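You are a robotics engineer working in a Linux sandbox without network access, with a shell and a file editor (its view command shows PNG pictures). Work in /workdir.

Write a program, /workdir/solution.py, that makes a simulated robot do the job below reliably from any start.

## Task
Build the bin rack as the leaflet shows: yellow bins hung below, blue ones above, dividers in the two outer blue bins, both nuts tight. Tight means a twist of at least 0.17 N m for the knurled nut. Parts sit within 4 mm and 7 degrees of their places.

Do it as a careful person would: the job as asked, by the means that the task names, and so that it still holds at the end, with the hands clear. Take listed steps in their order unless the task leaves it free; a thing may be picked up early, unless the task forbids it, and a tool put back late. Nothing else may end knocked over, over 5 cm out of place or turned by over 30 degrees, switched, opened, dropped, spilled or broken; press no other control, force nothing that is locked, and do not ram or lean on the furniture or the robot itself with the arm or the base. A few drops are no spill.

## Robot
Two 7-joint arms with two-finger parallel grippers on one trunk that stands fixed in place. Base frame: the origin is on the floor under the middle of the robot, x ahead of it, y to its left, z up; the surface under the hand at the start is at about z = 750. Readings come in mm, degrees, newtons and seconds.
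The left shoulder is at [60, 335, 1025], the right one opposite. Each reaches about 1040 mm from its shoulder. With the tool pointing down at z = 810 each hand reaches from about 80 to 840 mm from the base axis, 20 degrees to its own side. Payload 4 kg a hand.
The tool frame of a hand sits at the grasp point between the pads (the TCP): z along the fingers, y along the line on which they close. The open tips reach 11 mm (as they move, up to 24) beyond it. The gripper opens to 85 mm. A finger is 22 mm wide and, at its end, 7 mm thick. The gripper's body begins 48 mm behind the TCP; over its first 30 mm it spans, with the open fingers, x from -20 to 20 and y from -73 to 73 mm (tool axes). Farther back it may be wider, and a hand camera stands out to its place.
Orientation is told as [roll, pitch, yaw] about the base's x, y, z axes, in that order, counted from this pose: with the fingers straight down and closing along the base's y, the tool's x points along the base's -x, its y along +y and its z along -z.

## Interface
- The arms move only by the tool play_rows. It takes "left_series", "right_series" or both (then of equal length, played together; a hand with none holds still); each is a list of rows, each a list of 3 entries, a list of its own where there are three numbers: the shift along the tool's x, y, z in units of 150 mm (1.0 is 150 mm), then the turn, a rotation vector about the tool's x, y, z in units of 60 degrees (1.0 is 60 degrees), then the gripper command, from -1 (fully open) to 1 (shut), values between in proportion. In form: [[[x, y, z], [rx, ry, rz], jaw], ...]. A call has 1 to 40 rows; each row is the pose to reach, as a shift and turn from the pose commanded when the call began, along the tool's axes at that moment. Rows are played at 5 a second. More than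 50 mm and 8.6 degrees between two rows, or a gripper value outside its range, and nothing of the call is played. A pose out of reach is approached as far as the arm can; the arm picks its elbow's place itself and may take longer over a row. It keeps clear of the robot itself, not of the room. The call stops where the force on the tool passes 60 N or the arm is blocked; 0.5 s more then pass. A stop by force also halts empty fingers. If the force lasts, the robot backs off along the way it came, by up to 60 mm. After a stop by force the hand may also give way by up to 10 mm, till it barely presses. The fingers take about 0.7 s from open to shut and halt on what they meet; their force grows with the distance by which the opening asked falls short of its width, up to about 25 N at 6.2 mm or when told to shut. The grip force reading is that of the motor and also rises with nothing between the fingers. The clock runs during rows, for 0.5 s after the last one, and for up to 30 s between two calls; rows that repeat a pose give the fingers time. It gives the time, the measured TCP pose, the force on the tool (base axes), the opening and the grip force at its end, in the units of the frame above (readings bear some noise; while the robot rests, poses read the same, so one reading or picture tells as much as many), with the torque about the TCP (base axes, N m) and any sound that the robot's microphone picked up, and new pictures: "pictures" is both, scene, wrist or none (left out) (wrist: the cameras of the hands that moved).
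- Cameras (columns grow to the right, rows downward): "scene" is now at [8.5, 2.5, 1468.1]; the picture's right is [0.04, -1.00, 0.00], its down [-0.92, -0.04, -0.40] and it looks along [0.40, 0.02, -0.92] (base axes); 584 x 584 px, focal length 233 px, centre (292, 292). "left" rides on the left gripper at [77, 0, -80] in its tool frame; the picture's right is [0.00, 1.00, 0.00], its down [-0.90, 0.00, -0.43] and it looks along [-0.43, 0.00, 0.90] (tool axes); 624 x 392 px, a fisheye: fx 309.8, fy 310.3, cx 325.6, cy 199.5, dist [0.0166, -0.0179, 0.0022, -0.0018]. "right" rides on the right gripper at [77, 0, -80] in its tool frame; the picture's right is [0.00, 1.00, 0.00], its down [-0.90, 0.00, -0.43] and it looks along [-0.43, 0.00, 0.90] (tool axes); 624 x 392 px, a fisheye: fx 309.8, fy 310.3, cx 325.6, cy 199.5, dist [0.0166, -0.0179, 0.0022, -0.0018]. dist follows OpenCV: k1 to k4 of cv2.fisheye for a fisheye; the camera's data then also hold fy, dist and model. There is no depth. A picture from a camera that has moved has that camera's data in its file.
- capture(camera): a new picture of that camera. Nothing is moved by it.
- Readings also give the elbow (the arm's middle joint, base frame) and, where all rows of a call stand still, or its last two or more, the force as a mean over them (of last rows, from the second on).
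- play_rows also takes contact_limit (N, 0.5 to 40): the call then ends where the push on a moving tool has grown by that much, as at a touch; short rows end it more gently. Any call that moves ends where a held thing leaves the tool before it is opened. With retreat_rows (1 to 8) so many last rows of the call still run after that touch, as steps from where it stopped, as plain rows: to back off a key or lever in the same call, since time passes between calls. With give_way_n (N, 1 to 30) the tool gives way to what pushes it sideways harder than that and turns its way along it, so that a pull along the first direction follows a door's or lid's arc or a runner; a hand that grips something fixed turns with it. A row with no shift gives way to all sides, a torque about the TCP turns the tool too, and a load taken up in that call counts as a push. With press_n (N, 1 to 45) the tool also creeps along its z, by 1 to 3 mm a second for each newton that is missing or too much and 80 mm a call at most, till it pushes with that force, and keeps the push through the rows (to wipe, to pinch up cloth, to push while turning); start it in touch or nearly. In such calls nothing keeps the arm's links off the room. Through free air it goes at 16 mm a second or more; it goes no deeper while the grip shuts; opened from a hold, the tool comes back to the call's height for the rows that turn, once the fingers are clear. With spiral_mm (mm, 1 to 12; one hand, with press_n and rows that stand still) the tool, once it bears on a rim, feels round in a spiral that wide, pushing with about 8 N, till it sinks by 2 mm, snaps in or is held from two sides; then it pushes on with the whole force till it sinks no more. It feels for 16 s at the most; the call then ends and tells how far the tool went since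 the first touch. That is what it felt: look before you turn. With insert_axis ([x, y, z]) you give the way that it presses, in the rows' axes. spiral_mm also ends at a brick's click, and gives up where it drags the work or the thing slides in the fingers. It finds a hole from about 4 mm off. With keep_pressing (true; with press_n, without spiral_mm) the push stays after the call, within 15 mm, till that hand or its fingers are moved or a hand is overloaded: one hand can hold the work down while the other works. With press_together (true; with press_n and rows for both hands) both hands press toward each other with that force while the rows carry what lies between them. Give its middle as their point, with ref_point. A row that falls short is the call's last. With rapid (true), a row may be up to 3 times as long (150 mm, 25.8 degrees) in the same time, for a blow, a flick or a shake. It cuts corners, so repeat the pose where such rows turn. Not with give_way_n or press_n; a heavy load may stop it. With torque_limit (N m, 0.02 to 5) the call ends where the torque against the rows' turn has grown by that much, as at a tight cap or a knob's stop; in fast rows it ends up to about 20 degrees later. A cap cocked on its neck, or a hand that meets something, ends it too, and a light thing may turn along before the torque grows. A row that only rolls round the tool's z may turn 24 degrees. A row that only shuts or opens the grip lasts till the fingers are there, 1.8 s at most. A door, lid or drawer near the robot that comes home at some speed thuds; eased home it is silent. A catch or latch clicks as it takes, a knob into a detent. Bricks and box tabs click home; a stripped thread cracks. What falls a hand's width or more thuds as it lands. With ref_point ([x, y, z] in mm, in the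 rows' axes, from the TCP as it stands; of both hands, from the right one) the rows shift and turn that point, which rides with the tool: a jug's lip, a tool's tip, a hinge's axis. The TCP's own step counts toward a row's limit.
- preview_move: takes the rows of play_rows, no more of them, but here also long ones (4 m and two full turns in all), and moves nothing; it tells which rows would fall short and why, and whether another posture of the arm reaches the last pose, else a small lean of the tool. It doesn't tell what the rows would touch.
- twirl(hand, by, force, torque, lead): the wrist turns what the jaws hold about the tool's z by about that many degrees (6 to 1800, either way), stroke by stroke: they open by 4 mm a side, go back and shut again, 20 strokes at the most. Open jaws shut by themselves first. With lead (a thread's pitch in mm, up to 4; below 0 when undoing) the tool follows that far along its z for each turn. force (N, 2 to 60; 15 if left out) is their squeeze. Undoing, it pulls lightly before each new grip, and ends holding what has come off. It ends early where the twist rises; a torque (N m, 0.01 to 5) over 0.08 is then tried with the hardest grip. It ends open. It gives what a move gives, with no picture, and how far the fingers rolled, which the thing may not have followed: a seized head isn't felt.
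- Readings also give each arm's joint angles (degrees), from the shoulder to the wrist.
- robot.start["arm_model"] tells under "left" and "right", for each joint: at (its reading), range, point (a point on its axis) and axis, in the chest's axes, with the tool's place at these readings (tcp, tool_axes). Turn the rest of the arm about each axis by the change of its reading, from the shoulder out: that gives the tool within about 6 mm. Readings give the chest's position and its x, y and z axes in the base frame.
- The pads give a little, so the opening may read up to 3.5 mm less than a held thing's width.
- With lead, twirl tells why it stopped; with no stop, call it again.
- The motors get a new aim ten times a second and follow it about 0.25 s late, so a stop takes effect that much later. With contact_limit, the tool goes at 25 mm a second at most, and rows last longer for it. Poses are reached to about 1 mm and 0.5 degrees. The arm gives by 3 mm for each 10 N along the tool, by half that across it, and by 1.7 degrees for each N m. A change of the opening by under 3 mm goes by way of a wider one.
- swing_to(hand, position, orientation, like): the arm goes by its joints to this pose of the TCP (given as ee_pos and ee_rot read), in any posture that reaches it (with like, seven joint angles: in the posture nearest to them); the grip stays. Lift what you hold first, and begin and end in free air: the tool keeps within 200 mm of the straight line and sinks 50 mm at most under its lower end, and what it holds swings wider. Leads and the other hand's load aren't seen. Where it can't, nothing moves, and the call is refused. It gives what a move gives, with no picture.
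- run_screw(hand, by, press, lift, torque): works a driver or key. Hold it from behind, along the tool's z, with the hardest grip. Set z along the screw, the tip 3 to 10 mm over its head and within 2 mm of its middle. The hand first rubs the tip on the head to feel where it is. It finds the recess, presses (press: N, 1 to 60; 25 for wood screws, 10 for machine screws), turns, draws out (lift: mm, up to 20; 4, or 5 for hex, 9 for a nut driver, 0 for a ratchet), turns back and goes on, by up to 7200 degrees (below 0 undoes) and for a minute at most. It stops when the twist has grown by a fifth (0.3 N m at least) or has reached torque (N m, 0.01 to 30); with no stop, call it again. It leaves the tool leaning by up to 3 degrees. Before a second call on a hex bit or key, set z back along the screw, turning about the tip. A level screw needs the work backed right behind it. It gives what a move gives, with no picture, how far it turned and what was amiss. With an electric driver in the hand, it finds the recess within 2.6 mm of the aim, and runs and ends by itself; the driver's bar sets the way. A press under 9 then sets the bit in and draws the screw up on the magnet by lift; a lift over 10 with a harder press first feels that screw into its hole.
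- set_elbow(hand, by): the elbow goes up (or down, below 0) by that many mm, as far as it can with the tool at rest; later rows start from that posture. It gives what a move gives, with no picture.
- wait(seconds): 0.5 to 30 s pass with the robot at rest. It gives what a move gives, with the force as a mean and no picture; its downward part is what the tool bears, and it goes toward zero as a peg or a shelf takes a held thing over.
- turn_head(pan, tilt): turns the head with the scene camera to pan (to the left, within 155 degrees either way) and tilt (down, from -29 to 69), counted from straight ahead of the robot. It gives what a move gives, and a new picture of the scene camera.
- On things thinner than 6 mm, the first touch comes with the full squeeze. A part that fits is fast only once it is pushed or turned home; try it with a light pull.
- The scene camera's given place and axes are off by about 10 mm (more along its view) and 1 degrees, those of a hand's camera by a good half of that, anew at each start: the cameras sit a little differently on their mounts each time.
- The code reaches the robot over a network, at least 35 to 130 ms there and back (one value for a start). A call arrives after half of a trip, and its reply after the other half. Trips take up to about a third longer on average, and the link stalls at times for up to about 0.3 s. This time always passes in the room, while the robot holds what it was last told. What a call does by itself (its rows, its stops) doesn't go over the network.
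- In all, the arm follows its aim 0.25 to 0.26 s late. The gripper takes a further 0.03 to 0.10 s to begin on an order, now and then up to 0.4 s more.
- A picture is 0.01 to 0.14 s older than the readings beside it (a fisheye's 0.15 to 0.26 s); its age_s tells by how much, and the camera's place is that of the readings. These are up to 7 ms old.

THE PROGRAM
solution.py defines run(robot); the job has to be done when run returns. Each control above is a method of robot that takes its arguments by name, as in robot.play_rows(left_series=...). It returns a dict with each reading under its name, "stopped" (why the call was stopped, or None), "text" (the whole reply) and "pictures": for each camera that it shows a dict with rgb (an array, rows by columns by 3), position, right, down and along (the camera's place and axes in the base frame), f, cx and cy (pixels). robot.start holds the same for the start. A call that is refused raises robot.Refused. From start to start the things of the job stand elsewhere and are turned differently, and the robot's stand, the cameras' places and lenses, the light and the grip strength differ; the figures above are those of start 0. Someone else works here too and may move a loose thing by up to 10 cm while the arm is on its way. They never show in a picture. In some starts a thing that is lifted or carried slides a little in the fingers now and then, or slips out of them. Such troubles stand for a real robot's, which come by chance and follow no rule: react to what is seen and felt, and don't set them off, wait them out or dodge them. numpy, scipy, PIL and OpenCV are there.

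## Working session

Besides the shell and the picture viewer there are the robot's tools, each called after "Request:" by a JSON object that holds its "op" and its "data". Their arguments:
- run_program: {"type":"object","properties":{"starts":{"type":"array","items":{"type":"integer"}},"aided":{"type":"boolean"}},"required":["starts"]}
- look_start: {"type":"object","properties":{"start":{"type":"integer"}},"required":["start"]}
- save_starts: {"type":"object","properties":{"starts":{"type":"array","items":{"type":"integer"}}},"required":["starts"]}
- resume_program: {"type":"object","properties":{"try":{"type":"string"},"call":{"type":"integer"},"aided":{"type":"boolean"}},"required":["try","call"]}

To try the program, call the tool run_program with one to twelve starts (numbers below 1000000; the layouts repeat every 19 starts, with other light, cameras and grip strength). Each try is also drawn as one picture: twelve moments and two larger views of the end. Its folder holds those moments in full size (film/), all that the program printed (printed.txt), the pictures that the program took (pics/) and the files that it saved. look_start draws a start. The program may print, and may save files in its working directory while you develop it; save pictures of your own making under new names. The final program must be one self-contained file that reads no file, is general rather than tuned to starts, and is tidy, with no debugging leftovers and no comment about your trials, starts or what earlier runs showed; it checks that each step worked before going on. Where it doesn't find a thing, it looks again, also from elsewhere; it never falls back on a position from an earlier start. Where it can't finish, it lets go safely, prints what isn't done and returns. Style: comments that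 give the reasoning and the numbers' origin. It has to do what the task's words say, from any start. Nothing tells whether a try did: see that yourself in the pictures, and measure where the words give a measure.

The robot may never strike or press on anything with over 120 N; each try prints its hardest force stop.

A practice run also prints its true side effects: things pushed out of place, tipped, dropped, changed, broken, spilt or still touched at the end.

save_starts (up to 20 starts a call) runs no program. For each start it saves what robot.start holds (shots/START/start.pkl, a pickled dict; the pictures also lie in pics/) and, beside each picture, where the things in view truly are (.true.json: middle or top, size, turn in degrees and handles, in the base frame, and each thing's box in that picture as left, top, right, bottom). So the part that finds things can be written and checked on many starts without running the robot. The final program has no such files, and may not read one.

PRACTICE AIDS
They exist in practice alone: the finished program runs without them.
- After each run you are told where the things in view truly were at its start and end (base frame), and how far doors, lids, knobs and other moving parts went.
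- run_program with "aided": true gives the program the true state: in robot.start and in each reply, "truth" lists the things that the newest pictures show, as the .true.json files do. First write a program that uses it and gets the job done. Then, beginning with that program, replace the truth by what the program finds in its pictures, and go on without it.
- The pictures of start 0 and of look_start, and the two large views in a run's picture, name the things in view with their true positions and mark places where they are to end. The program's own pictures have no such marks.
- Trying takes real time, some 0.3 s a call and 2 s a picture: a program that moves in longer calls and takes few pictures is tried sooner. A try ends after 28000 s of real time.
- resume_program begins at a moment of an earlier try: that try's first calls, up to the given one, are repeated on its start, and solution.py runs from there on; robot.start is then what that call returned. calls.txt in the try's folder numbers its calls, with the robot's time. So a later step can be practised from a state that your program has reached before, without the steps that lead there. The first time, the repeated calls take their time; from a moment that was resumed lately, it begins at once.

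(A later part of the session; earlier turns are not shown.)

Request:
{"op": "run_program", "data": {"starts": [74,94,68,62,38,44,47,51,52,50]}}

```text
start 74: the program ran to its end; ended at 2089 s after 805 calls; force stops 0; side effects: none; picture: runs/039_start74/film.png
truly, at the start (base frame, mm): rack foot middle [558.0, -11.0, 830.0], turned 3.0 degrees; bin rail middle [558.0, -345.0, 779.0], turned 0.0 degrees; small bin middle [437.0, 391.0, 775.0], turned 97.0 degrees; small bin middle [541.0, 259.0, 778.0], turned -89.0 degrees; small bin middle [542.0, 183.0, 778.0], turned -89.0 degrees; small bin middle [653.0, 260.0, 778.0], turned -89.0 degrees; spacer sleeve middle [502.0, -207.0, 768.0], turned 140.0 degrees; bin divider middle [637.0, 184.0, 782.0], turned -89.0 degrees; bin rail middle [558.0, -393.0, 779.0], turned 0.0 degrees; small bin middle [429.0, 258.0, 778.0], turned -89.0 degrees; small bin middle [430.0, 182.0, 778.0], turned -89.0 degrees; small bin middle [540.0, 335.0, 778.0], turned -89.0 degrees; small bin middle [652.0, 336.0, 778.0], turned -89.0 degrees; spacer sleeve middle [639.0, -230.0, 768.0], turned 56.0 degrees; bin divider middle [682.0, 185.0, 782.0], turned -89.0 degrees; header sign middle [558.0, -441.0, 784.0], turned 0.0 degrees
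truly, at the end (base frame, mm): rack foot middle [558.0, -11.0, 830.0], turned 3.0 degrees; bin rail middle [555.0, 29.0, 791.0], turned 3.0 degrees; small bin middle [455.0, -12.0, 788.0], turned 3.0 degrees; small bin middle [522.0, -8.0, 788.0], turned 3.0 degrees; small bin middle [590.0, -5.0, 788.0], turned 3.0 degrees; small bin middle [658.0, -2.0, 788.0], turned 3.0 degrees; spacer sleeve middle [706.0, 36.0, 824.0], turned 143.0 degrees; bin divider middle [659.0, -5.0, 868.0], turned -177.0 degrees; bin rail middle [556.0, 29.0, 863.0], turned 3.0 degrees; small bin middle [455.0, -11.0, 860.0], turned 3.0 degrees; small bin middle [523.0, -8.0, 860.0], turned 3.0 degrees; small bin middle [659.0, -2.0, 860.0], turned 3.0 degrees; small bin middle [591.0, -5.0, 860.0], turned 3.0 degrees; spacer sleeve middle [407.0, 22.0, 824.0], turned -17.0 degrees; header sign middle [556.0, 29.0, 904.0], turned 2.0 degrees; knurled nut middle [406.0, 22.0, 906.0], turned 51.0 degrees
Setback: the yellow bin is not where it was.
Setback: the nut is not where it was.
The rack is built and both nuts are tight.

start 94: the program ran to its end; ended at 2031 s after 799 calls; force stops 0; side effects: none; picture: runs/039_start94/film.png
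truly, at the start (base frame, mm): rack foot middle [577.0, 70.0, 830.0], turned 0.0 degrees; bin rail middle [603.0, -304.0, 779.0], turned 6.0 degrees; small bin middle [426.0, 447.0, 770.0], turned -94.0 degrees; small bin middle [541.0, 281.0, 778.0], turned -90.0 degrees; small bin middle [542.0, 205.0, 778.0], turned -90.0 degrees; small bin middle [653.0, 282.0, 778.0], turned -90.0 degrees; spacer sleeve middle [415.0, -387.0, 776.0], turned 70.0 degrees; bin divider middle [637.0, 206.0, 782.0], turned -90.0 degrees; bin rail middle [544.0, -351.0, 779.0], turned 1.0 degrees; small bin middle [429.0, 280.0, 778.0], turned -90.0 degrees; small bin middle [430.0, 204.0, 778.0], turned -90.0 degrees; small bin middle [541.0, 357.0, 778.0], turned -90.0 degrees; small bin middle [653.0, 358.0, 778.0], turned -90.0 degrees; spacer sleeve middle [652.0, -118.0, 768.0], turned 143.0 degrees; bin divider middle [682.0, 206.0, 782.0], turned -90.0 degrees; header sign middle [606.0, -440.0, 760.0], turned -172.0 degrees
truly, at the end (base frame, mm): rack foot middle [577.0, 71.0, 830.0], turned 1.0 degrees; bin rail middle [576.0, 111.0, 863.0], turned -179.0 degrees; small bin middle [677.0, 76.0, 788.0], turned 1.0 degrees; small bin middle [542.0, 75.0, 788.0], turned 1.0 degrees; small bin middle [475.0, 74.0, 788.0], turned 1.0 degrees; small bin middle [610.0, 75.0, 788.0], turned 1.0 degrees; spacer sleeve middle [727.0, 113.0, 824.0], turned -31.0 degrees; bin divider middle [473.0, 71.0, 868.0], turned 1.0 degrees; bin rail middle [576.0, 111.0, 791.0], turned -179.0 degrees; small bin middle [474.0, 74.0, 860.0], turned 1.0 degrees; small bin middle [541.0, 75.0, 860.0], turned 1.0 degrees; small bin middle [678.0, 76.0, 860.0], turned 1.0 degrees; small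 bin middle [611.0, 76.0, 860.0], turned 1.0 degrees; spacer sleeve middle [427.0, 109.0, 824.0], turned 70.0 degrees; bin divider middle [679.0, 73.0, 868.0], turned -179.0 degrees; header sign middle [576.0, 111.0, 904.0], turned -180.0 degrees
Setback: the sleeve is not where it was.
The rack is built and both nuts are tight.

start 68: the program ran to its end; ended at 1975 s after 790 calls; force stops 0; side effects: none; picture: runs/039_start68/film.png
truly, at the start (base frame, mm): rack foot middle [633.0, -54.0, 830.0], turned 14.0 degrees; bin rail middle [658.0, -345.0, 779.0], turned 0.0 degrees; small bin middle [524.0, 284.0, 778.0], turned 110.0 degrees; small bin middle [646.0, 193.0, 778.0], turned -88.0 degrees; small bin middle [650.0, 118.0, 778.0], turned -88.0 degrees; small bin middle [758.0, 198.0, 778.0], turned -88.0 degrees; spacer sleeve middle [554.0, -391.0, 776.0], turned 1.0 degrees; bin divider middle [745.0, 122.0, 782.0], turned -88.0 degrees; bin rail middle [738.0, -426.0, 779.0], turned -3.0 degrees; small bin middle [534.0, 189.0, 778.0], turned -88.0 degrees; small bin middle [538.0, 113.0, 778.0], turned -88.0 degrees; small bin middle [667.0, 289.0, 778.0], turned -176.0 degrees; small bin middle [755.0, 274.0, 778.0], turned -88.0 degrees; spacer sleeve middle [707.0, -477.0, 768.0], turned -173.0 degrees; bin divider middle [790.0, 124.0, 782.0], turned -88.0 degrees; header sign middle [642.0, -557.0, 776.0], turned 16.0 degrees
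truly, at the end (base frame, mm): rack foot middle [633.0, -54.0, 830.0], turned 14.0 degrees; bin rail middle [624.0, -15.0, 791.0], turned 14.0 degrees; small bin middle [731.0, -26.0, 788.0], turned 14.0 degrees; small bin middle [666.0, -42.0, 788.0], turned 14.0 degrees; small bin middle [600.0, -58.0, 788.0], turned 14.0 degrees; small bin middle [534.0, -75.0, 788.0], turned 14.0 degrees; spacer sleeve middle [478.0, -52.0, 824.0], turned 43.0 degrees; bin divider middle [734.0, -28.0, 868.0], turned 14.0 degrees; bin rail middle [624.0, -15.0, 863.0], turned 14.0 degrees; small bin middle [601.0, -58.0, 860.0], turned 14.0 degrees; small bin middle [666.0, -42.0, 860.0], turned 14.0 degrees; small bin middle [533.0, -75.0, 860.0], turned 14.0 degrees; small bin middle [733.0, -25.0, 860.0], turned 14.0 degrees; spacer sleeve middle [769.0, 21.0, 824.0], turned -69.0 degrees; bin divider middle [534.0, -77.0, 868.0], turned -166.0 degrees; header sign middle [624.0, -15.0, 904.0], turned 14.0 degrees
The rack is built and both nuts are tight.

start 62: the program ran to its end; ended at 11188 s after 3846 calls; force stops 0; side effects: none; picture: runs/039_start62/film.png
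truly, at the start (base frame, mm): rack foot middle [489.0, 79.0, 830.0], turned 178.0 degrees; bin rail middle [580.0, -389.0, 771.0], turned -177.0 degrees; small bin middle [346.0, 470.0, 776.0], turned 82.0 degrees; small bin middle [508.0, 340.0, 778.0], turned -90.0 degrees; small bin middle [508.0, 264.0, 778.0], turned -90.0 degrees; small bin middle [620.0, 340.0, 778.0], turned -90.0 degrees; spacer sleeve middle [377.0, -169.0, 776.0], turned 158.0 degrees; bin divider middle [603.0, 264.0, 782.0], turned -90.0 degrees; bin rail middle [508.0, -293.0, 779.0], turned 0.0 degrees; small bin middle [396.0, 340.0, 778.0], turned -90.0 degrees; small bin middle [396.0, 264.0, 778.0], turned -90.0 degrees; small bin middle [508.0, 416.0, 778.0], turned -90.0 degrees; small bin middle [620.0, 416.0, 778.0], turned -90.0 degrees; spacer sleeve middle [443.0, -258.0, 776.0], turned 39.0 degrees; bin divider middle [648.0, 264.0, 782.0], turned -90.0 degrees; header sign middle [508.0, -341.0, 784.0], turned 0.0 degrees
truly, at the end (base frame, mm): rack foot middle [490.0, 78.0, 830.0], turned 176.0 degrees; bin rail middle [487.0, 39.0, 863.0], turned -4.0 degrees; small bin middle [454.0, 76.0, 788.0], turned 176.0 degrees; small bin middle [521.0, 72.0, 788.0], turned 176.0 degrees; small bin middle [386.0, 81.0, 788.0], turned 176.0 degrees; small bin middle [589.0, 67.0, 788.0], turned 176.0 degrees; spacer sleeve middle [337.0, 48.0, 824.0], turned -26.0 degrees; bin divider middle [603.0, 264.0, 782.0], turned -90.0 degrees; bin rail middle [485.0, 38.0, 791.0], turned 176.0 degrees; small bin middle [590.0, 68.0, 859.0], turned 176.0 degrees; small bin middle [523.0, 72.0, 859.0], turned 176.0 degrees; small bin middle [455.0, 77.0, 859.0], turned 176.0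 degrees; small bin middle [620.0, 416.0, 778.0], turned -90.0 degrees; spacer sleeve middle [637.0, 28.0, 824.0], turned -158.0 degrees; bin divider middle [648.0, 264.0, 782.0], turned -90.0 degrees; header sign middle [508.0, -341.0, 784.0], turned 0.0 degrees
Setback: the rack's foot is not in sight.
Setback: the rail does not sit in its place.
Setback: the yellow bin does not go in.
Setback: nothing bears the yellow bin.
Setback: the rack is not where it was.
Setback: the rack is not where it was.
Setback: the rack is not where it was.
Setback: the rack is not where it was.
Setback: the rack is not where it was.
Setback: the rack is not where it was.
Setback: the rack is not where it was.
Setback: the yellow bin does not sit in its place.
Setback: the yellow bin does not sit in its place.
Setback: the yellow bin does not sit in its place.
Setback: the yellow bin does not go in.
Setback: the yellow bin does not sit in its place.
Setback: the rack is not where it was.
Setback: the rack is not where it was.
Setback: the yellow bin does not go in.
Setback: the yellow bin does not sit in its place.
Setback: the rack is not where it was.
Setback: the rack is not where it was.
Setback: the yellow bin does not sit in its place.
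Setback: the rack is not where it was.
Setback: no blue bin is in sight.
Setback: no blue bin is in sight.
Setback: no blue bin is in sight.
Setback: no blue bin is in sight.
Setback: no blue bin is in sight.
Setback: no blue bin is in sight.
Setback: no blue bin is in sight.
Setback: no blue bin is in sight.
Setback: no blue bin is in sight.
Not done: placing a blue bin; placing a blue bin; placing a divider; placing a divider; placing a sign; placing a nut; placing a nut; tightening a nut; tightening a nut.

start 38: the program ran to its end; ended at 1731 s after 664 calls; force stops 0; side effects: none; picture: runs/039_start38/film.png
truly, at the start (base frame, mm): rack foot middle [511.0, -21.0, 830.0], turned -98.0 degrees; bin rail middle [449.0, -329.0, 779.0], turned 2.0 degrees; small bin middle [376.0, 461.0, 770.0], turned 141.0 degrees; small bin middle [458.0, 290.0, 778.0], turned -90.0 degrees; small bin middle [458.0, 214.0, 778.0], turned -90.0 degrees; small bin middle [570.0, 290.0, 778.0], turned -90.0 degrees; spacer sleeve middle [329.0, -27.0, 768.0], turned 36.0 degrees; bin divider middle [553.0, 214.0, 782.0], turned -90.0 degrees; bin rail middle [451.0, -377.0, 779.0], turned 2.0 degrees; small bin middle [346.0, 290.0, 778.0], turned -90.0 degrees; small bin middle [346.0, 214.0, 778.0], turned -90.0 degrees; small bin middle [458.0, 366.0, 778.0], turned -90.0 degrees; small bin middle [570.0, 366.0, 778.0], turned -90.0 degrees; spacer sleeve middle [330.0, -192.0, 768.0], turned -146.0 degrees; bin divider middle [598.0, 214.0, 782.0], turned -90.0 degrees; header sign middle [452.0, -425.0, 784.0], turned 2.0 degrees
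truly, at the end (base frame, mm): rack foot middle [512.0, -21.0, 830.0], turned -98.0 degrees; bin rail middle [551.0, -28.0, 791.0], turned -98.0 degrees; small bin middle [502.0, -123.0, 788.0], turned -98.0 degrees; small bin middle [511.0, -58.0, 788.0], turned -98.0 degrees; small bin middle [520.0, 10.0, 788.0], turned -98.0 degrees; small bin middle [529.0, 78.0, 788.0], turned -98.0 degrees; spacer sleeve middle [531.0, -176.0, 824.0], turned -18.0 degrees; bin divider middle [527.0, 80.0, 868.0], turned 82.0 degrees; bin rail middle [551.0, -28.0, 863.0], turned -98.0 degrees; small bin middle [530.0, 79.0, 860.0], turned -98.0 degrees; small bin middle [520.0, 12.0, 860.0], turned -98.0 degrees; small bin middle [502.0, -123.0, 860.0], turned -98.0 degrees; small bin middle [511.0, -57.0, 860.0], turned -98.0 degrees; spacer sleeve middle [572.0, 122.0, 824.0], turned 118.0 degrees; bin divider middle [500.0, -123.0, 868.0], turned 82.0 degrees; header sign middle [552.0, -28.0, 904.0], turned 82.0 degrees
The rack is built and both nuts are tight.

start 44: the program ran to its end; ended at 1996 s after 748 calls; force stops 0; side effects: none; picture: runs/039_start44/film.png
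truly, at the start (base frame, mm): rack foot middle [622.0, -115.0, 830.0], turned -83.0 degrees; bin rail middle [613.0, -566.0, 771.0], turned 7.0 degrees; small bin middle [403.0, 313.0, 778.0], turned 8.0 degrees; small bin middle [558.0, 197.0, 778.0], turned -92.0 degrees; small bin middle [555.0, 122.0, 778.0], turned -92.0 degrees; small bin middle [669.0, 193.0, 778.0], turned -92.0 degrees; spacer sleeve middle [506.0, -93.0, 768.0], turned 176.0 degrees; bin divider middle [650.0, 118.0, 782.0], turned -92.0 degrees; bin rail middle [626.0, -434.0, 779.0], turned 4.0 degrees; small bin middle [446.0, 202.0, 778.0], turned -92.0 degrees; small bin middle [443.0, 126.0, 778.0], turned -92.0 degrees; small bin middle [560.0, 273.0, 778.0], turned -92.0 degrees; small bin middle [672.0, 269.0, 778.0], turned -92.0 degrees; spacer sleeve middle [432.0, -418.0, 776.0], turned -108.0 degrees; bin divider middle [695.0, 116.0, 782.0], turned -92.0 degrees; header sign middle [558.0, -491.0, 784.0], turned 0.0 degrees
truly, at the end (base frame, mm): rack foot middle [622.0, -115.0, 830.0], turned -83.0 degrees; bin rail middle [662.0, -111.0, 791.0], turned -83.0 degrees; small bin middle [638.0, -216.0, 788.0], turned -83.0 degrees; small bin middle [614.0, -15.0, 788.0], turned -83.0 degrees; small bin middle [630.0, -149.0, 788.0], turned -83.0 degrees; small bin middle [622.0, -81.0, 788.0], turned -83.0 degrees; spacer sleeve middle [680.0, -260.0, 824.0], turned -75.0 degrees; bin divider middle [612.0, -16.0, 868.0], turned 97.0 degrees; bin rail middle [662.0, -112.0, 863.0], turned -83.0 degrees; small bin middle [639.0, -217.0, 860.0], turned -83.0 degrees; small bin middle [631.0, -151.0, 860.0], turned -83.0 degrees; small bin middle [622.0, -83.0, 860.0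], turned -83.0 degrees; small bin middle [614.0, -15.0, 860.0], turned -83.0 degrees; spacer sleeve middle [644.0, 38.0, 824.0], turned -146.0 degrees; bin divider middle [636.0, -217.0, 868.0], turned -83.0 degrees; header sign middle [662.0, -112.0, 904.0], turned -83.0 degrees
Setback: the blue bin slipped out of the fingers.
Setback: the divider slipped out of the fingers.
The rack is built and both nuts are tight.

start 47: the program ran to its end; ended at 2169 s after 715 calls; force stops 0; side effects: none; picture: runs/039_start47/film.png
truly, at the start (base frame, mm): rack foot middle [511.0, 39.0, 830.0], turned -87.0 degrees; bin rail middle [594.0, -252.0, 779.0], turned -177.0 degrees; small bin middle [351.0, 431.0, 778.0], turned -91.0 degrees; small bin middle [461.0, 353.0, 778.0], turned -91.0 degrees; small bin middle [460.0, 277.0, 778.0], turned -91.0 degrees; small bin middle [573.0, 351.0, 778.0], turned -91.0 degrees; spacer sleeve middle [326.0, -219.0, 776.0], turned 116.0 degrees; bin divider middle [555.0, 276.0, 782.0], turned -91.0 degrees; bin rail middle [458.0, -293.0, 779.0], turned 0.0 degrees; small bin middle [350.0, 355.0, 778.0], turned -91.0 degrees; small bin middle [348.0, 279.0, 778.0], turned -91.0 degrees; small bin middle [463.0, 429.0, 778.0], turned -91.0 degrees; small bin middle [575.0, 427.0, 778.0], turned -91.0 degrees; spacer sleeve middle [363.0, -22.0, 768.0], turned -134.0 degrees; bin divider middle [600.0, 275.0, 782.0], turned -91.0 degrees; header sign middle [423.0, -384.0, 780.0], turned 14.0 degrees
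truly, at the end (base frame, mm): rack foot middle [510.0, 39.0, 830.0], turned -87.0 degrees; bin rail middle [551.0, 41.0, 791.0], turned 93.0 degrees; small bin middle [520.0, -61.0, 788.0], turned -87.0 degrees; small bin middle [513.0, 74.0, 788.0], turned -87.0 degrees; small bin middle [516.0, 5.0, 788.0], turned -87.0 degrees; small bin middle [509.0, 140.0, 788.0], turned -87.0 degrees; spacer sleeve middle [559.0, -109.0, 824.0], turned -1.0 degrees; bin divider middle [507.0, 140.0, 868.0], turned 93.0 degrees; bin rail middle [551.0, 41.0, 863.0], turned -87.0 degrees; small bin middle [517.0, 5.0, 860.0], turned -87.0 degrees; small bin middle [513.0, 73.0, 860.0], turned -87.0 degrees; small bin middle [520.0, -64.0, 860.0], turned -87.0 degrees; small bin middle [509.0, 140.0, 860.0], turned -87.0 degrees; spacer sleeve middle [542.0, 190.0, 824.0], turned 138.0 degrees; bin divider middle [518.0, -64.0, 868.0], turned -87.0 degrees; header sign middle [550.0, 40.0, 904.0], turned -87.0 degrees
Setback: the yellow bin is not where it was.
The rack is built and both nuts are tight.

start 51: the program ran to its end; ended at 1836 s after 687 calls; force stops 0; side effects: none; picture: runs/039_start51/film.png
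truly, at the start (base frame, mm): rack foot middle [617.0, -14.0, 830.0], turned -86.0 degrees; bin rail middle [540.0, -327.0, 779.0], turned 0.0 degrees; small bin middle [413.0, 417.0, 777.0], turned 35.0 degrees; small bin middle [564.0, 303.0, 778.0], turned -87.0 degrees; small bin middle [568.0, 227.0, 778.0], turned -87.0 degrees; small bin middle [676.0, 309.0, 778.0], turned -87.0 degrees; spacer sleeve middle [509.0, -18.0, 768.0], turned -136.0 degrees; bin divider middle [663.0, 232.0, 782.0], turned -87.0 degrees; bin rail middle [539.0, -375.0, 779.0], turned 0.0 degrees; small bin middle [452.0, 297.0, 778.0], turned -87.0 degrees; small bin middle [456.0, 221.0, 778.0], turned -87.0 degrees; small bin middle [560.0, 379.0, 778.0], turned -87.0 degrees; small bin middle [672.0, 385.0, 778.0], turned -87.0 degrees; spacer sleeve middle [385.0, -259.0, 776.0], turned -60.0 degrees; bin divider middle [708.0, 234.0, 782.0], turned -87.0 degrees; header sign middle [539.0, -423.0, 784.0], turned 0.0 degrees
truly, at the end (base frame, mm): rack foot middle [617.0, -14.0, 830.0], turned -86.0 degrees; bin rail middle [657.0, -12.0, 791.0], turned -86.0 degrees; small bin middle [614.0, 86.0, 788.0], turned -86.0 degrees; small bin middle [629.0, -116.0, 788.0], turned -86.0 degrees; small bin middle [619.0, 18.0, 788.0], turned -86.0 degrees; small bin middle [624.0, -49.0, 788.0], turned -86.0 degrees; spacer sleeve middle [646.0, 138.0, 824.0], turned 138.0 degrees; bin divider middle [611.0, 86.0, 868.0], turned 94.0 degrees; bin rail middle [657.0, -13.0, 863.0], turned -86.0 degrees; small bin middle [614.0, 86.0, 860.0], turned -86.0 degrees; small bin middle [629.0, -118.0, 860.0], turned -86.0 degrees; small bin middle [624.0, -50.0, 860.0], turned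 -86.0 degrees; small bin middle [619.0, 19.0, 860.0], turned -86.0 degrees; spacer sleeve middle [668.0, -162.0, 824.0], turned -73.0 degrees; bin divider middle [626.0, -118.0, 868.0], turned 94.0 degrees; header sign middle [657.0, -13.0, 904.0], turned -86.0 degrees
Setback: the blue bin is not where it was.
The rack is built and both nuts are tight.

start 52: the program ran to its end; ended at 1791 s after 659 calls; force stops 0; side effects: none; picture: runs/039_start52/film.png
truly, at the start (base frame, mm): rack foot middle [542.0, 24.0, 830.0], turned -85.0 degrees; bin rail middle [417.0, -81.0, 776.0], turned -88.0 degrees; small bin middle [423.0, 508.0, 770.0], turned 88.0 degrees; small bin middle [518.0, 339.0, 778.0], turned -91.0 degrees; small bin middle [517.0, 263.0, 778.0], turned -91.0 degrees; small bin middle [630.0, 337.0, 778.0], turned -91.0 degrees; spacer sleeve middle [422.0, 113.0, 768.0], turned 109.0 degrees; bin divider middle [612.0, 261.0, 782.0], turned -91.0 degrees; bin rail middle [549.0, -452.0, 771.0], turned 19.0 degrees; small bin middle [359.0, 344.0, 778.0], turned 93.0 degrees; small bin middle [405.0, 264.0, 778.0], turned -91.0 degrees; small bin middle [519.0, 415.0, 778.0], turned -91.0 degrees; small bin middle [631.0, 413.0, 778.0], turned -91.0 degrees; spacer sleeve middle [365.0, 80.0, 768.0], turned -121.0 degrees; bin divider middle [657.0, 261.0, 782.0], turned -91.0 degrees; header sign middle [508.0, -341.0, 784.0], turned 0.0 degrees
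truly, at the end (base frame, mm): rack foot middle [542.0, 23.0, 830.0], turned -85.0 degrees; bin rail middle [582.0, 27.0, 791.0], turned 95.0 degrees; small bin middle [537.0, 124.0, 788.0], turned -85.0 degrees; small bin middle [549.0, -11.0, 788.0], turned -85.0 degrees; small bin middle [555.0, -78.0, 788.0], turned -85.0 degrees; small bin middle [543.0, 56.0, 788.0], turned -85.0 degrees; spacer sleeve middle [595.0, -123.0, 824.0], turned -156.0 degrees; bin divider middle [553.0, -80.0, 868.0], turned -85.0 degrees; bin rail middle [582.0, 26.0, 863.0], turned -85.0 degrees; small bin middle [555.0, -80.0, 860.0], turned -85.0 degrees; small bin middle [537.0, 124.0, 860.0], turned -85.0 degrees; small bin middle [549.0, -12.0, 860.0], turned -85.0 degrees; small bin middle [543.0, 55.0, 860.0], turned -85.0 degrees; spacer sleeve middle [569.0, 176.0, 824.0], turned -26.0 degrees; bin divider middle [535.0, 124.0, 868.0], turned 95.0 degrees; header sign middle [582.0, 26.0, 904.0], turned -85.0 degrees
The rack is built and both nuts are tight.

start 50: the program ran to its end; ended at 1923 s after 691 calls; force stops 0; side effects: none; picture: runs/039_start50/film.png
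truly, at the start (base frame, mm): rack foot middle [592.0, 23.0, 830.0], turned 141.0 degrees; bin rail middle [605.0, -265.0, 779.0], turned -4.0 degrees; small bin middle [523.0, 434.0, 778.0], turned 178.0 degrees; small bin middle [621.0, 344.0, 778.0], turned -87.0 degrees; small bin middle [632.0, 246.0, 778.0], turned 60.0 degrees; small bin middle [733.0, 350.0, 778.0], turned -87.0 degrees; spacer sleeve middle [558.0, -192.0, 776.0], turned -171.0 degrees; bin divider middle [720.0, 273.0, 782.0], turned -87.0 degrees; bin rail middle [602.0, -312.0, 779.0], turned -4.0 degrees; small bin middle [509.0, 338.0, 778.0], turned -87.0 degrees; small bin middle [513.0, 262.0, 778.0], turned -87.0 degrees; small bin middle [617.0, 420.0, 778.0], turned -87.0 degrees; small bin middle [729.0, 426.0, 778.0], turned -87.0 degrees; spacer sleeve middle [596.0, -202.0, 776.0], turned 139.0 degrees; bin divider middle [765.0, 275.0, 782.0], turned -87.0 degrees; header sign middle [591.0, -445.0, 780.0], turned 31.0 degrees
truly, at the end (base frame, mm): rack foot middle [592.0, 23.0, 830.0], turned 141.0 degrees; bin rail middle [566.0, -8.0, 863.0], turned 141.0 degrees; small bin middle [562.0, 41.0, 788.0], turned 141.0 degrees; small bin middle [669.0, -45.0, 788.0], turned 141.0 degrees; small bin middle [616.0, -2.0, 788.0], turned 141.0 degrees; small bin middle [511.0, 83.0, 788.0], turned 141.0 degrees; spacer sleeve middle [449.0, 87.0, 824.0], turned -2.0 degrees; bin divider middle [511.0, 86.0, 868.0], turned -39.0 degrees; bin rail middle [566.0, -8.0, 791.0], turned -39.0 degrees; small bin middle [509.0, 84.0, 860.0], turned 141.0 degrees; small bin middle [668.0, -44.0, 860.0], turned 141.0 degrees; small bin middle [562.0, 41.0, 860.0], turned 141.0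 degrees; small bin middle [616.0, -2.0, 860.0], turned 141.0 degrees; spacer sleeve middle [683.0, -102.0, 824.0], turned 131.0 degrees; bin divider middle [669.0, -42.0, 868.0], turned -39.0 degrees; header sign middle [566.0, -8.0, 904.0], turned -39.0 degrees
The rack is built and both nuts are tight.
```

```bash
cd /workdir; for d in runs/039_*; do echo $d $(date -r $d/film.png +%H:%M) $(tail -1 $d/dev.txt | cut -c1-60); done; ls runs/039_start62/film | head -20; grep -v '^~' runs/039_start62/dev.txt | grep -v "leg\|SNAP" | cut -c1-170 | head -70
```

```text
runs/039_start38 00:00 #661 t1716 review nut 0.84 168.17 2.08 0.30
runs/039_start44 00:00 #745 t1982 review nut 0.77 113.23 2.55 0.73
runs/039_start47 00:00 #712 t2155 review nut 0.86 73.62 0.96 0.23
runs/039_start50 00:00 #688 t1908 review nut 0.71 147.69 0.66 0.34
runs/039_start51 00:00 #684 t1801 review nut 0.77 100.99 2.23 0.24
runs/039_start52 00:00 #656 t1776 review nut 0.76 198.62 2.04 0.14
runs/039_start62 00:00 #3843 t11147 SETBACK no blue bin is in sight
runs/039_start68 00:00 #787 t1960 review nut 0.83 150.86 2.50 0.19
runs/039_start74 00:00 #802 t2075 review nut 0.79 196.31 0.96 0.34
runs/039_start94 00:00 #796 t2017 review nut 0.79 199.26 0.63 0.44
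00_0s.png
01_173s.png
02_479s.png
03_1189s.png
04_1855s.png
05_2828s.png
06_3901s.png
07_5063s.png
08_6225s.png
09_7656s.png
10_9436s.png
11_11188s.png
  #3 play_rows {'pictures': 'wrist'} | left hand out of reach, approached as far as the arm can: row 4 (row 4: joint 6, 7 at its end (1 is at the shoulder); short by 5.0 
  #6 play_rows {'pictures': 'wrist'} | left hand out of reach, approached as far as the arm can: row 2 (row 2: joint 6, 7 at its end (1 is at the shoulder); short by 5.0 
  #9 play_rows {'pictures': 'wrist'} | left hand out of reach, approached as far as the arm can: row 2 (row 2: joint 6, 7 at its end (1 is at the shoulder); short by 17.0
  #12 play_rows {'pictures': 'wrist'} | left hand out of reach, approached as far as the arm can: row 3 (row 3: joint 6, 7 at its end (1 is at the shoulder); short by 3.0
  #15 play_rows {'pictures': 'wrist'} | left hand out of reach, approached as far as the arm can: row 3 (row 3: joint 6, 7 at its end (1 is at the shoulder); short by 4.0
  #18 play_rows {'pictures': 'wrist'} | left hand out of reach, approached as far as the arm can: row 3 (row 3: joint 6, 7 at its end (1 is at the shoulder); short by 5.0
  #21 play_rows {} | left hand out of reach, approached as far as the arm can: row 3 (row 3: joint 6, 7 at its end (1 is at the shoulder); short by 1.0 mm and 3.0 degrees
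  #24 play_rows {} | left hand out of reach, approached as far as the arm can: row 3 (row 3: joint 6, 7 at its end (1 is at the shoulder); short by 3.0 mm and 3.0 degrees
  #29 play_rows {'pictures': 'wrist'} | left hand out of reach, approached as far as the arm can: row 6 (row 6: joint 6, 7 at its end (1 is at the shoulder); short by 6.0
  #32 play_rows {'pictures': 'wrist'} | left hand out of reach, approached as far as the arm can: row 2 (row 2: joint 6, 7 at its end (1 is at the shoulder); short by 10.
  #35 play_rows {'pictures': 'wrist'} | left hand out of reach, approached as far as the arm can: row 3 (row 3: joint 6, 7 at its end (1 is at the shoulder); short by 19.
  #38 play_rows {'pictures': 'wrist'} | left hand out of reach, approached as far as the arm can: row 3 (row 3: joint 6, 7 at its end (1 is at the shoulder); short by 5.0
  #41 play_rows {'pictures': 'wrist'} | left hand out of reach, approached as far as the arm can: row 3 (row 3: joint 6, 7 at its end (1 is at the shoulder); short by 5.0
  #44 play_rows {'pictures': 'wrist'} | left hand out of reach, approached as far as the arm can: row 2 (row 2: joint 6, 7 at its end (1 is at the shoulder); short by 3.0
  #47 play_rows {} | left hand out of reach, approached as far as the arm can: row 3 (row 3: joint 6, 7 at its end (1 is at the shoulder); short by 2.0 mm and 3.0 degrees
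  #50 play_rows {} | left hand out of reach, approached as far as the arm can: row 3 (row 3: joint 6, 7 at its end (1 is at the shoulder); short by 4.0 mm and 3.0 degrees
#52 t93 PLAN rail [509 -291 780] R3/0=1.5
  #55 swing_to {'hand': 'left', 'position': [400.0, 520.0, 1080.0], 'orientation': [0, 0, 40.0], 'like': [-57.17470773987152, 12.373218266288013, -36.155044080921, 88.534
#57 t146 refit rail [511.2 -290.3 760. ] d [-0.25 -0.01 -0.04 -0.03 -0.19 0. ] 0.72 seen 305 o001
#58 t148 refit rail [511.2 -290.9 760. ] d [-0.03 0.57 -0.04 0.87 0.02 -0.05] 0.64 seen 552 o002
#60 t153 shut 2.70 3.20 e [0.1 0.5 -0.2 0. -0.1 0.1] F [-0. 0.6 -0.3] M [-0.01 -0.24 -0.01] w 2.7
#64 t167 refit foot [493.3 40.8 749.7] d [-5.43 -2.36 5.87 0. 0. 0.36] 0.51 seen 240 o003
#67 t177 lookout 0.72 [487.49 179.05 1067.61] [-0. -0.68 -0.73]
#69 t178 refit foot [489.8 41.4 753.3] d [3.55 -0.52 3.57 0. 0. -0.1 ] 0.54 seen 437 o004
#69 t178 grip rail [489.9 38.1 923.8] d [-2.53 0. -6.04 -0. -0.8 -0. ] 0.65 seen 382 o005
#71 t181 refit foot [489.5 41.1 753. ] d [3.8 -0.16 3.25 0. 0. -0.13] 0.56 seen 431 o006
#71 t181 grip rail [493.3 41. 917.8] d [-0.82 0. 0.01 -0. -0.06 -0. ] 0.71 seen 382 o007
#102 t225 refit foot [487.4 37.3 748.7] d [5.79 3.74 -1.04 0. 0. -0.23] 0.75 seen 403 o008
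#102 t225 grip rail [494.4 39.7 906.1] d [-3.01 0. 2.42 -0. -0.03 -0. ] 0.76 seen 382 o009
#132 t278 refit foot [489.1 44.4 748.3] d [4.31 -3.49 -1.45 0. 0. 1.23] 0.57 seen 252 o010
#132 t278 refit rail [492.2 37.5 773.4] d [0.93 3.31 3.7 1.36 1.12 -0.15] 0.51 seen 665 o011
#132 t278 OFF 0.50 [0.93 3.31 3.7 1.36 1.12 -0.15]
#132 t278 SETBACK the rail does not sit in its place
#147 t311 refit foot [487.4 39.4 747.3] d [5.83 1.61 -2.38 0. 0. -0.53] 0.53 seen 1879 o012
#147 t311 refit foot [487.4 39.4 747.3] d [0.01 0.05 0. 0. 0. -0.02] 0.53 seen 1884 o013
#147 t311 refit foot [487.4 39.4 747.3] d [-0. 0. 0. 0. 0. 0.] 0.53 seen 1884 o014
#147 t311 refit foot [487.4 39.4 747.3] d [0. 0. -0. 0. 0. -0.] 0.53 seen 1884 o015
#147 t311 refit rail [486.5 38.8 766.5] d [0.9 0.64 -0.88 0.74 1.03 -0.06] 0.44 seen 1344 o016
#147 t311 OFF 0.44 [0.9 0.64 -0.88 0.74 1.03 -0.06]
#147 t311 on rack rail [486.1 38.8 768.5] d [1.26 0.65 1.12 -0.28 0.89 0.05] 0.48 seen 770 o017
#160 t383 refit foot [487.4 39.4 747.3] d [0. 0. 0. 0. 0. 0.] 0.53 seen 1884 o018
#160 t383 refit foot [487.4 39.4 747.3] d [0. -0. -0. 0. 0. 0.] 0.53 seen 1884 o019
#160 t383 refit foot [487.4 39.4 747.3] d [-0. 0. 0. 0. 0. 0.] 0.53 seen 1884 o020
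#160 t383 refit foot [487.4 39.4 747.3] d [0. 0. -0. 0. 0. -0.] 0.53 seen 1884 o021
#160 t383 refit yellow bin [345.5 467.4 752.7] d [0.03 -0.02 -0.11 -0.15 0.02 -0.04] 0.71 seen 1343 o022
#160 t383 check yellow bin [345.55 467.4 752.67] 0.69
#160 t383 refit yellow bin [509.1 339.9 755. ] d [0.21 0.01 -0.2 0.02 -0.59 -0.06] 0.66 seen 1310 o023
#160 t383 check yellow bin [509.1 339.9 755. ] 0.65
#160 t383 refit yellow bin [508.2 263.9 755.7] d [-0.28 -0.16 -0.03 -0.37 0.55 0.06] 0.59 seen 1283 o024
#160 t383 check yellow bin [508.22 263.94 755.75] 0.59
#160 t383 refit yellow bin [620. 340. 755.1] d [0.12 0.05 0.03 0.17 -0.27 -0.05] 0.69 seen 1239 o025
#160 t383 check yellow bin [619.99 340.01 755.09] 0.67
#160 t383 refit blue bin [396. 263.9 754.5] d [0. 0.15 0.07 0.32 0.02 -0.01] 0.69 seen 832 o026
#160 t383 check blue bin [395.96 263.95 754.49] 0.57
#160 t383 refit blue bin [395.9 340.3 753.6] d [0.22 0.1 -0.07 0.25 -0.48 -0.05] 0.62 seen 1196 o027
#160 t383 check blue bin [395.86 340.33 753.61] 0.52
#160 t383 refit blue bin [508.6 415.5 753.8] d [0.16 0.28 0.08 0.67 -0.27 -0.12] 0.65 seen 1388 o028
#160 t383 check blue bin [508.63 415.46 753.79] 0.48
#160 t383 refit blue bin [404.5 245.2 794.5] d [-0.65 1.87 -0.17 -0.1 0.76 0.43] 0.29 seen 1111 o029
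#160 t383 check blue bin [404.53 245.15 794.47] 0.25
#160 t383 refit nut [570.5 -145.8 763.8] d [0.58 0.66 -0.84 -0.21 0.03 0. ] 0.32 seen 246 o030
#160 t383 check nut [570.54 -145.75 763.76] 0.26
#160 t383 refit nut [598.4 -92.5 761.2] d [0.4 -0.36 -0.78 -0.16 -0.09 0. ] 0.35 seen 279 o031
#160 t383 check nut [598.42 -92.49 761.23] 0.32
#160 t383 refit sleeve [443.8 -257.5 760.2] d [-0.01 0.02 -0.12 0.08 0.02 0. ] 0.77 seen 356 o032
#160 t383 check sleeve [443.79 -257.54 760.19] 0.75
#160 t383 refit sleeve [376.1 -170.2 752.8] d [0.14 0.34 0.55 0.03 0.06 -0. ] 0.68 seen 298 o033
#160 t383 check sleeve [376.12 -170.24 752.81] 0.67
#160 t383 refit sign [508.9 -340.5 762. ] d [0.02 0.04 -0.1 0.13 -0.04 -0. ] 0.54 seen 2261 o034
#160 t383 check sign [508.88 -340.53 762.02] 0.53
```

View /workdir/runs/039_start62/film.png

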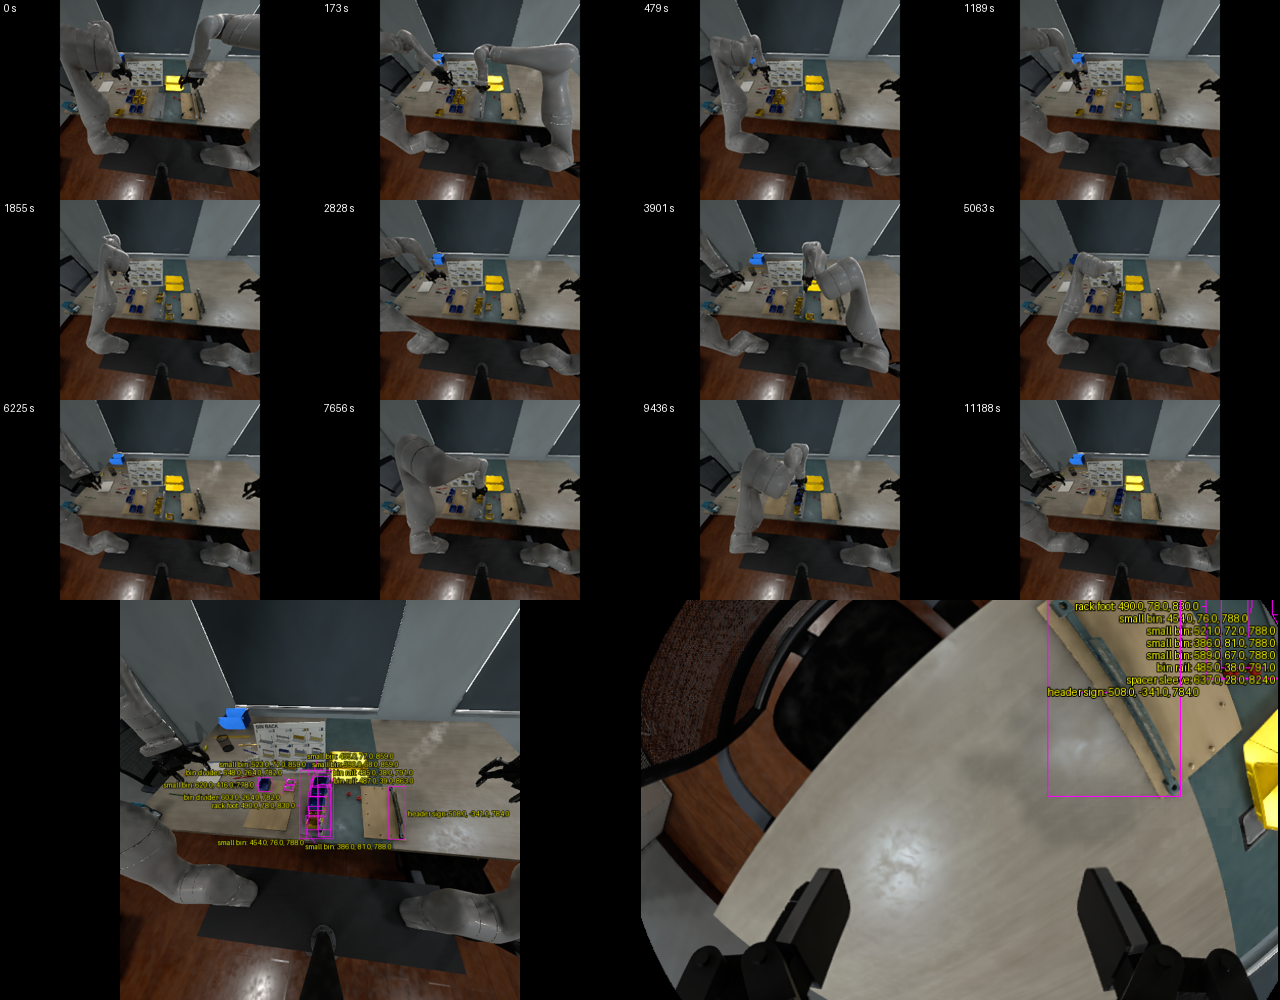

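```bash
cd /workdir; head -14 runs/039_start62/calls.txt | cut -c1-200; head -8 runs/039_start62/dev.txt | cut -c1-500; cat src/p5_hand.py | sed -n 1,205p; ls runs/039_start62/state* | head -4
```

```text
1 2.4 s play_rows
2 4.4 s play_rows
3 6.1 s play_rows
4 7.1 s play_rows
5 8.1 s play_rows
6 9.6 s play_rows
7 10.6 s play_rows
8 11.7 s play_rows
9 12.7 s play_rows
10 13.7 s play_rows
11 14.7 s play_rows
12 15.9 s play_rows
13 16.9 s play_rows
14 17.9 s play_rows
SNAP 0
  #3 play_rows {'pictures': 'wrist'} | left hand out of reach, approached as far as the arm can: row 4 (row 4: joint 6, 7 at its end (1 is at the shoulder); short by 5.0 mm and 3.0 degrees)
  #6 play_rows {'pictures': 'wrist'} | left hand out of reach, approached as far as the arm can: row 2 (row 2: joint 6, 7 at its end (1 is at the shoulder); short by 5.0 mm and 5.0 degrees)
  #9 play_rows {'pictures': 'wrist'} | left hand out of reach, approached as far as the arm can: row 2 (row 2: joint 6, 7 at its end (1 is at the shoulder); short by 17.0 mm and 4.0 degrees)
  #12 play_rows {'pictures': 'wrist'} | left hand out of reach, approached as far as the arm can: row 3 (row 3: joint 6, 7 at its end (1 is at the shoulder); short by 3.0 mm and 4.0 degrees)
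  #15 play_rows {'pictures': 'wrist'} | left hand out of reach, approached as far as the arm can: row 3 (row 3: joint 6, 7 at its end (1 is at the shoulder); short by 4.0 mm and 4.0 degrees)
  #18 play_rows {'pictures': 'wrist'} | left hand out of reach, approached as far as the arm can: row 3 (row 3: joint 6, 7 at its end (1 is at the shoulder); short by 5.0 mm and 5.0 degrees)
  #21 play_rows {} | left hand out of reach, approached as far as the arm can: row 3 (row 3: joint 6, 7 at its end (1 is at the shoulder); short by 1.0 mm and 3.0 degrees)


# ----------------------------------------------------------------------------
# Hands: playing rows and taking pictures
# ----------------------------------------------------------------------------
# The arm lands on steps of 1 mm and 0.5 degrees; this is the variance of such rounding.
ROUNDING = np.diag([1.0] * 3 + [0.25] * 3) / 12


class Setback(Exception):
    """A step did not go as planned; the job looks again and tries anew."""

    def __init__(self, reason, part=None):
        super().__init__(reason)
        self.part = part  # the part whose place is no longer known


def paced(poses, speed):
    """Rows along a string of close poses that set off and arrive gently, at most speed mm and speed / 5 degrees."""
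    run = np.cumsum([0] + [max(distance, 5 * angle, 1e-6) for distance, angle in map(gap, poses, poses[1:])])
    s = np.linspace(0, 1, 1 + int(np.ceil(1.5 * run[-1] / speed)))[1:]  # the top speed is 1.5 times the mean
    places = np.interp(run[-1] * s * s * (3 - 2 * s), run, np.arange(len(poses)))
    before = np.minimum(places.astype(int), len(poses) - 2)
    return [blend(poses[i], poses[i + 1], [place - i])[0] for i, place in zip(before, places)]


def line(start, goal, step):
    """Evenly spaced poses up to goal, at most step mm and step / 2 degrees apart."""
    distance, angle = gap(start, goal)
    count = int(np.ceil(max(distance, 2 * angle, 1e-3) / step))
    return blend(start, goal, np.arange(1, count + 1) / count)


class Hand:
    def __init__(self, rig, name):
        self.rig, self.name = rig, name
        self.mount = MOUNT
        self.offsets = []  # between the tool as the pictures tell it and as the readings do
        self.order = self.opening  # the opening last asked for
        self.load = self.grip = self.grasp = None  # the part held, its pose in the tool's frame, and how
        self.tries = 0  # how often the load was brought to its place anew
        self.lose_aim()

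    def read(self, key):
        return np.array(self.rig.reading[f"{self.name}_{key}"], float)

    @property
    def opening(self):
        return float(self.read("gripper_width"))

    @property
    def wrench(self):
        """Force and torque on the tool; the force as a mean, where the last call ended at rest."""
        mean = f"{self.name}_mean force" in self.rig.reading
        return np.r_[self.read("mean force" if mean else "force"), self.read("moment")]

    def told_pose(self):
        roll, pitch, yaw = self.read("ee_rot")
        return pose(self.read("ee_pos"), tool_axes(yaw, pitch, roll))

    @property
    def tool(self):
        """The tool's pose, in the same frame as everything that its camera measures."""
        told, offset = self.told_pose(), np.mean(self.offsets[-20:] or [np.zeros(6)], axis=0)
        return pose(told[:3, 3] + offset[:3], turn(*offset[3:]) @ told[:3, :3])

    @property
    def body(self):
        return Part("hand", self.tool, shape=gripper_shape(round(max(self.opening, self.order))))

    def apart(self, tools, other_tool=None):
        """How near this arm comes to the other one at each pose."""
        other = self.rig.other(self)
        other_tool = other.tool if other_tool is None else other_tool
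        return arms_apart(self.name, tools, other.name, other_tool, other.read("elbow"))

    @property
    def astray(self):
        """The robot picks the elbow's place; over many rows it wanders, even across the shoulder's top."""
        angles, elbow = self.read("joint angles"), arm_points(self.name, self.tool[None])[1][0]
        return min(angles[1], angles[5]) < 0 or np.linalg.norm(self.read("elbow") - elbow) > 130

    def raise_elbow(self):
        low = arm_points(self.name, self.tool[None])[1][0, 2] - self.read("elbow")[2]
        if low > 20:
            self.rig.call("set_elbow", hand=self.name, by=float(low))

    def can_follow(self, path):
        """The robot's own word on whether the arm gets through these poses."""
        chosen = np.array(path)[np.linspace(0, len(path) - 1, min(len(path), 40)).round().astype(int)]
        reply = self.rig.call("preview_move", **{f"{self.name}_series": self.rows(chosen)})
        return f"{self.name} hand would fall short" not in reply

    def view(self):
        """The picture that came with the last reading."""
        view = View(self.rig.reading["pictures"][self.name], self.opening, self.mount)
        view.hand, view.bodies = self, [self.rig.other(self).body]
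        told = self.told_pose()
        self.offsets.append(np.r_[view.tool[:3, 3] - told[:3, 3], turn_vector(view.tool[:3, :3] @ told[:3, :3].T)])
        return view

    # Rows count from the commanded pose, which no reading gives.  So it is carried along
    # as the aim, with its covariance, and each reading in free air corrects it a little.
    def lose_aim(self):
        self.aim, self.doubt = self.tool, 12 * ROUNDING

    def follow(self, path, touched):
        """Moves the aim to the path's end, or after a touch to where on it the tool stands."""
        aim, unsure = path[-1], np.zeros(6)
        if touched:
            legs = zip([self.aim, *path], path)
            places = [(T, b[:3, 3] - a[:3, 3]) for a, b in legs for T in blend(a, b, np.linspace(0, 1, 9))]
            tool = self.tool
            aim, step = min(places, key=lambda place: np.hypot(*gap(place[0], tool)))
            unsure[:3] = 2 * unit(step)
        lever = np.eye(6)
        lever[:3, 3:] = np.radians(np.cross(np.eye(3), aim[:3, 3] - self.aim[:3, 3])).T
        self.aim, self.doubt = aim, lever @ self.doubt @ lever.T + 0.1 * ROUNDING + np.outer(unsure, unsure)
        if np.linalg.norm(self.read("force")) < 2.5 and np.linalg.norm(self.read("moment")) < 0.15:
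            tool = self.tool
            miss = np.r_[tool[:3, 3] - aim[:3, 3], turn_vector(tool[:3, :3] @ aim[:3, :3].T)]
            if np.abs(miss).max() > 4:
                self.lose_aim()
                return
            gain = self.doubt @ np.linalg.inv(self.doubt + 1.5 * ROUNDING)
            self.aim, self.doubt = nudged(aim, gain @ miss, aim[:3, 3]), self.doubt - gain @ self.doubt

    def rows(self, poses):
        jaw, rows, last = float(np.clip(1 - self.order / 42.5, -1, 1)), [], np.zeros(3)
        for step in inverse(self.aim) @ poses:
            short = turn_vector(step)  # beyond half a turn, the vector has to go on growing
            last = min(short, short - 360 * unit(short), key=lambda vector: np.linalg.norm(vector - last))
            rows.append([(step[:3, 3] / 150).tolist(), (last / 60).tolist(), jaw])
        return rows

    def way(self, goal, speed=40.0):
        """Rows straight to goal."""
        return paced(sweep(self.name, self.aim, goal), speed)

    def play(self, path, **options):
        return self.rig.play({self: path}, **options)

    def set_opening(self, opening, **options):
        self.order = opening
        return self.play([self.aim], **options)

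    @property
    def holds(self):
        """The pads give, so a held part reads up to 3.5 mm thin; empty fingers shut to nothing."""
        return self.opening > max(self.grasp.width - 5, 1.2)

    def look(self):
        """A new picture; two rows of rest, since a picture is a quarter second older than its pose."""
        self.play([self.aim], rest=1, picture=True)
        return self.view()


class Rig:
    """The robot with its newest reading."""

    def __init__(self, robot):
        self.robot, self.reading = robot, robot.start
        self.left, self.right = Hand(self, "left"), Hand(self, "right")
        self.hands = (self.left, self.right)

    def other(self, hand):
        return self.left if hand is self.right else self.right

    def call(self, control, **arguments):
        try:
            reply = getattr(self.robot, control)(**arguments)
        except self.robot.Refused as refusal:
            raise Setback(f"{control} was refused: {refusal}") from None
        if "time_s" in reply:
            self.reading = {key: value for key, value in self.reading.items() if "mean" not in key} | dict(reply)
        return reply

    def play(self, paths, rest=0, picture=False, **options):
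        """Leads each hand through its poses; gives the reason if a call ended early."""
        count = max(len(path) for path in paths.values()) + rest
        paths = {hand: np.array(path)[np.minimum(np.arange(count), len(path) - 1)] for hand, path in paths.items()}
        done, stop = 0, None
        while done < count and not stop:
            # A call takes 40 rows, and a rotation vector is unambiguous below half a turn.
            end = min(done + 40, count)
            for hand, path in paths.items():
                end = min([end] + [i for i in range(done + 1, end) if gap(hand.aim, path[i])[1] > 165])
            series = {f"{hand.name}_series": hand.rows(path[done:end]) for hand, path in paths.items()}
            if picture and end == count:
                options["pictures"] = "wrist"
            reply = self.call("play_rows", **series, **options)
            stop = reply["stopped"] or ("out of reach" if "out of reach" in reply["text"] else None)
            touched = bool(stop) and "as was asked" in reply["text"]
            for hand, path in paths.items():
                if (stop and not touched) or "press_n" in options or "give_way_n" in options:
                    hand.lose_aim()
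                else:
                    hand.follow(path[done:end], touched)
                if hand.load:
                    hand.load.pose = hand.tool @ hand.grip
                    if "left the tool" in (stop or "") or not hand.holds:
                        part, hand.load = hand.load, None
                        raise Setback(f"the {part} slipped out of the fingers", part)
            done = end
        return stop
runs/039_start62/state0000.bin
runs/039_start62/state0026.bin
runs/039_start62/state0052.bin
runs/039_start62/state0068.bin
```

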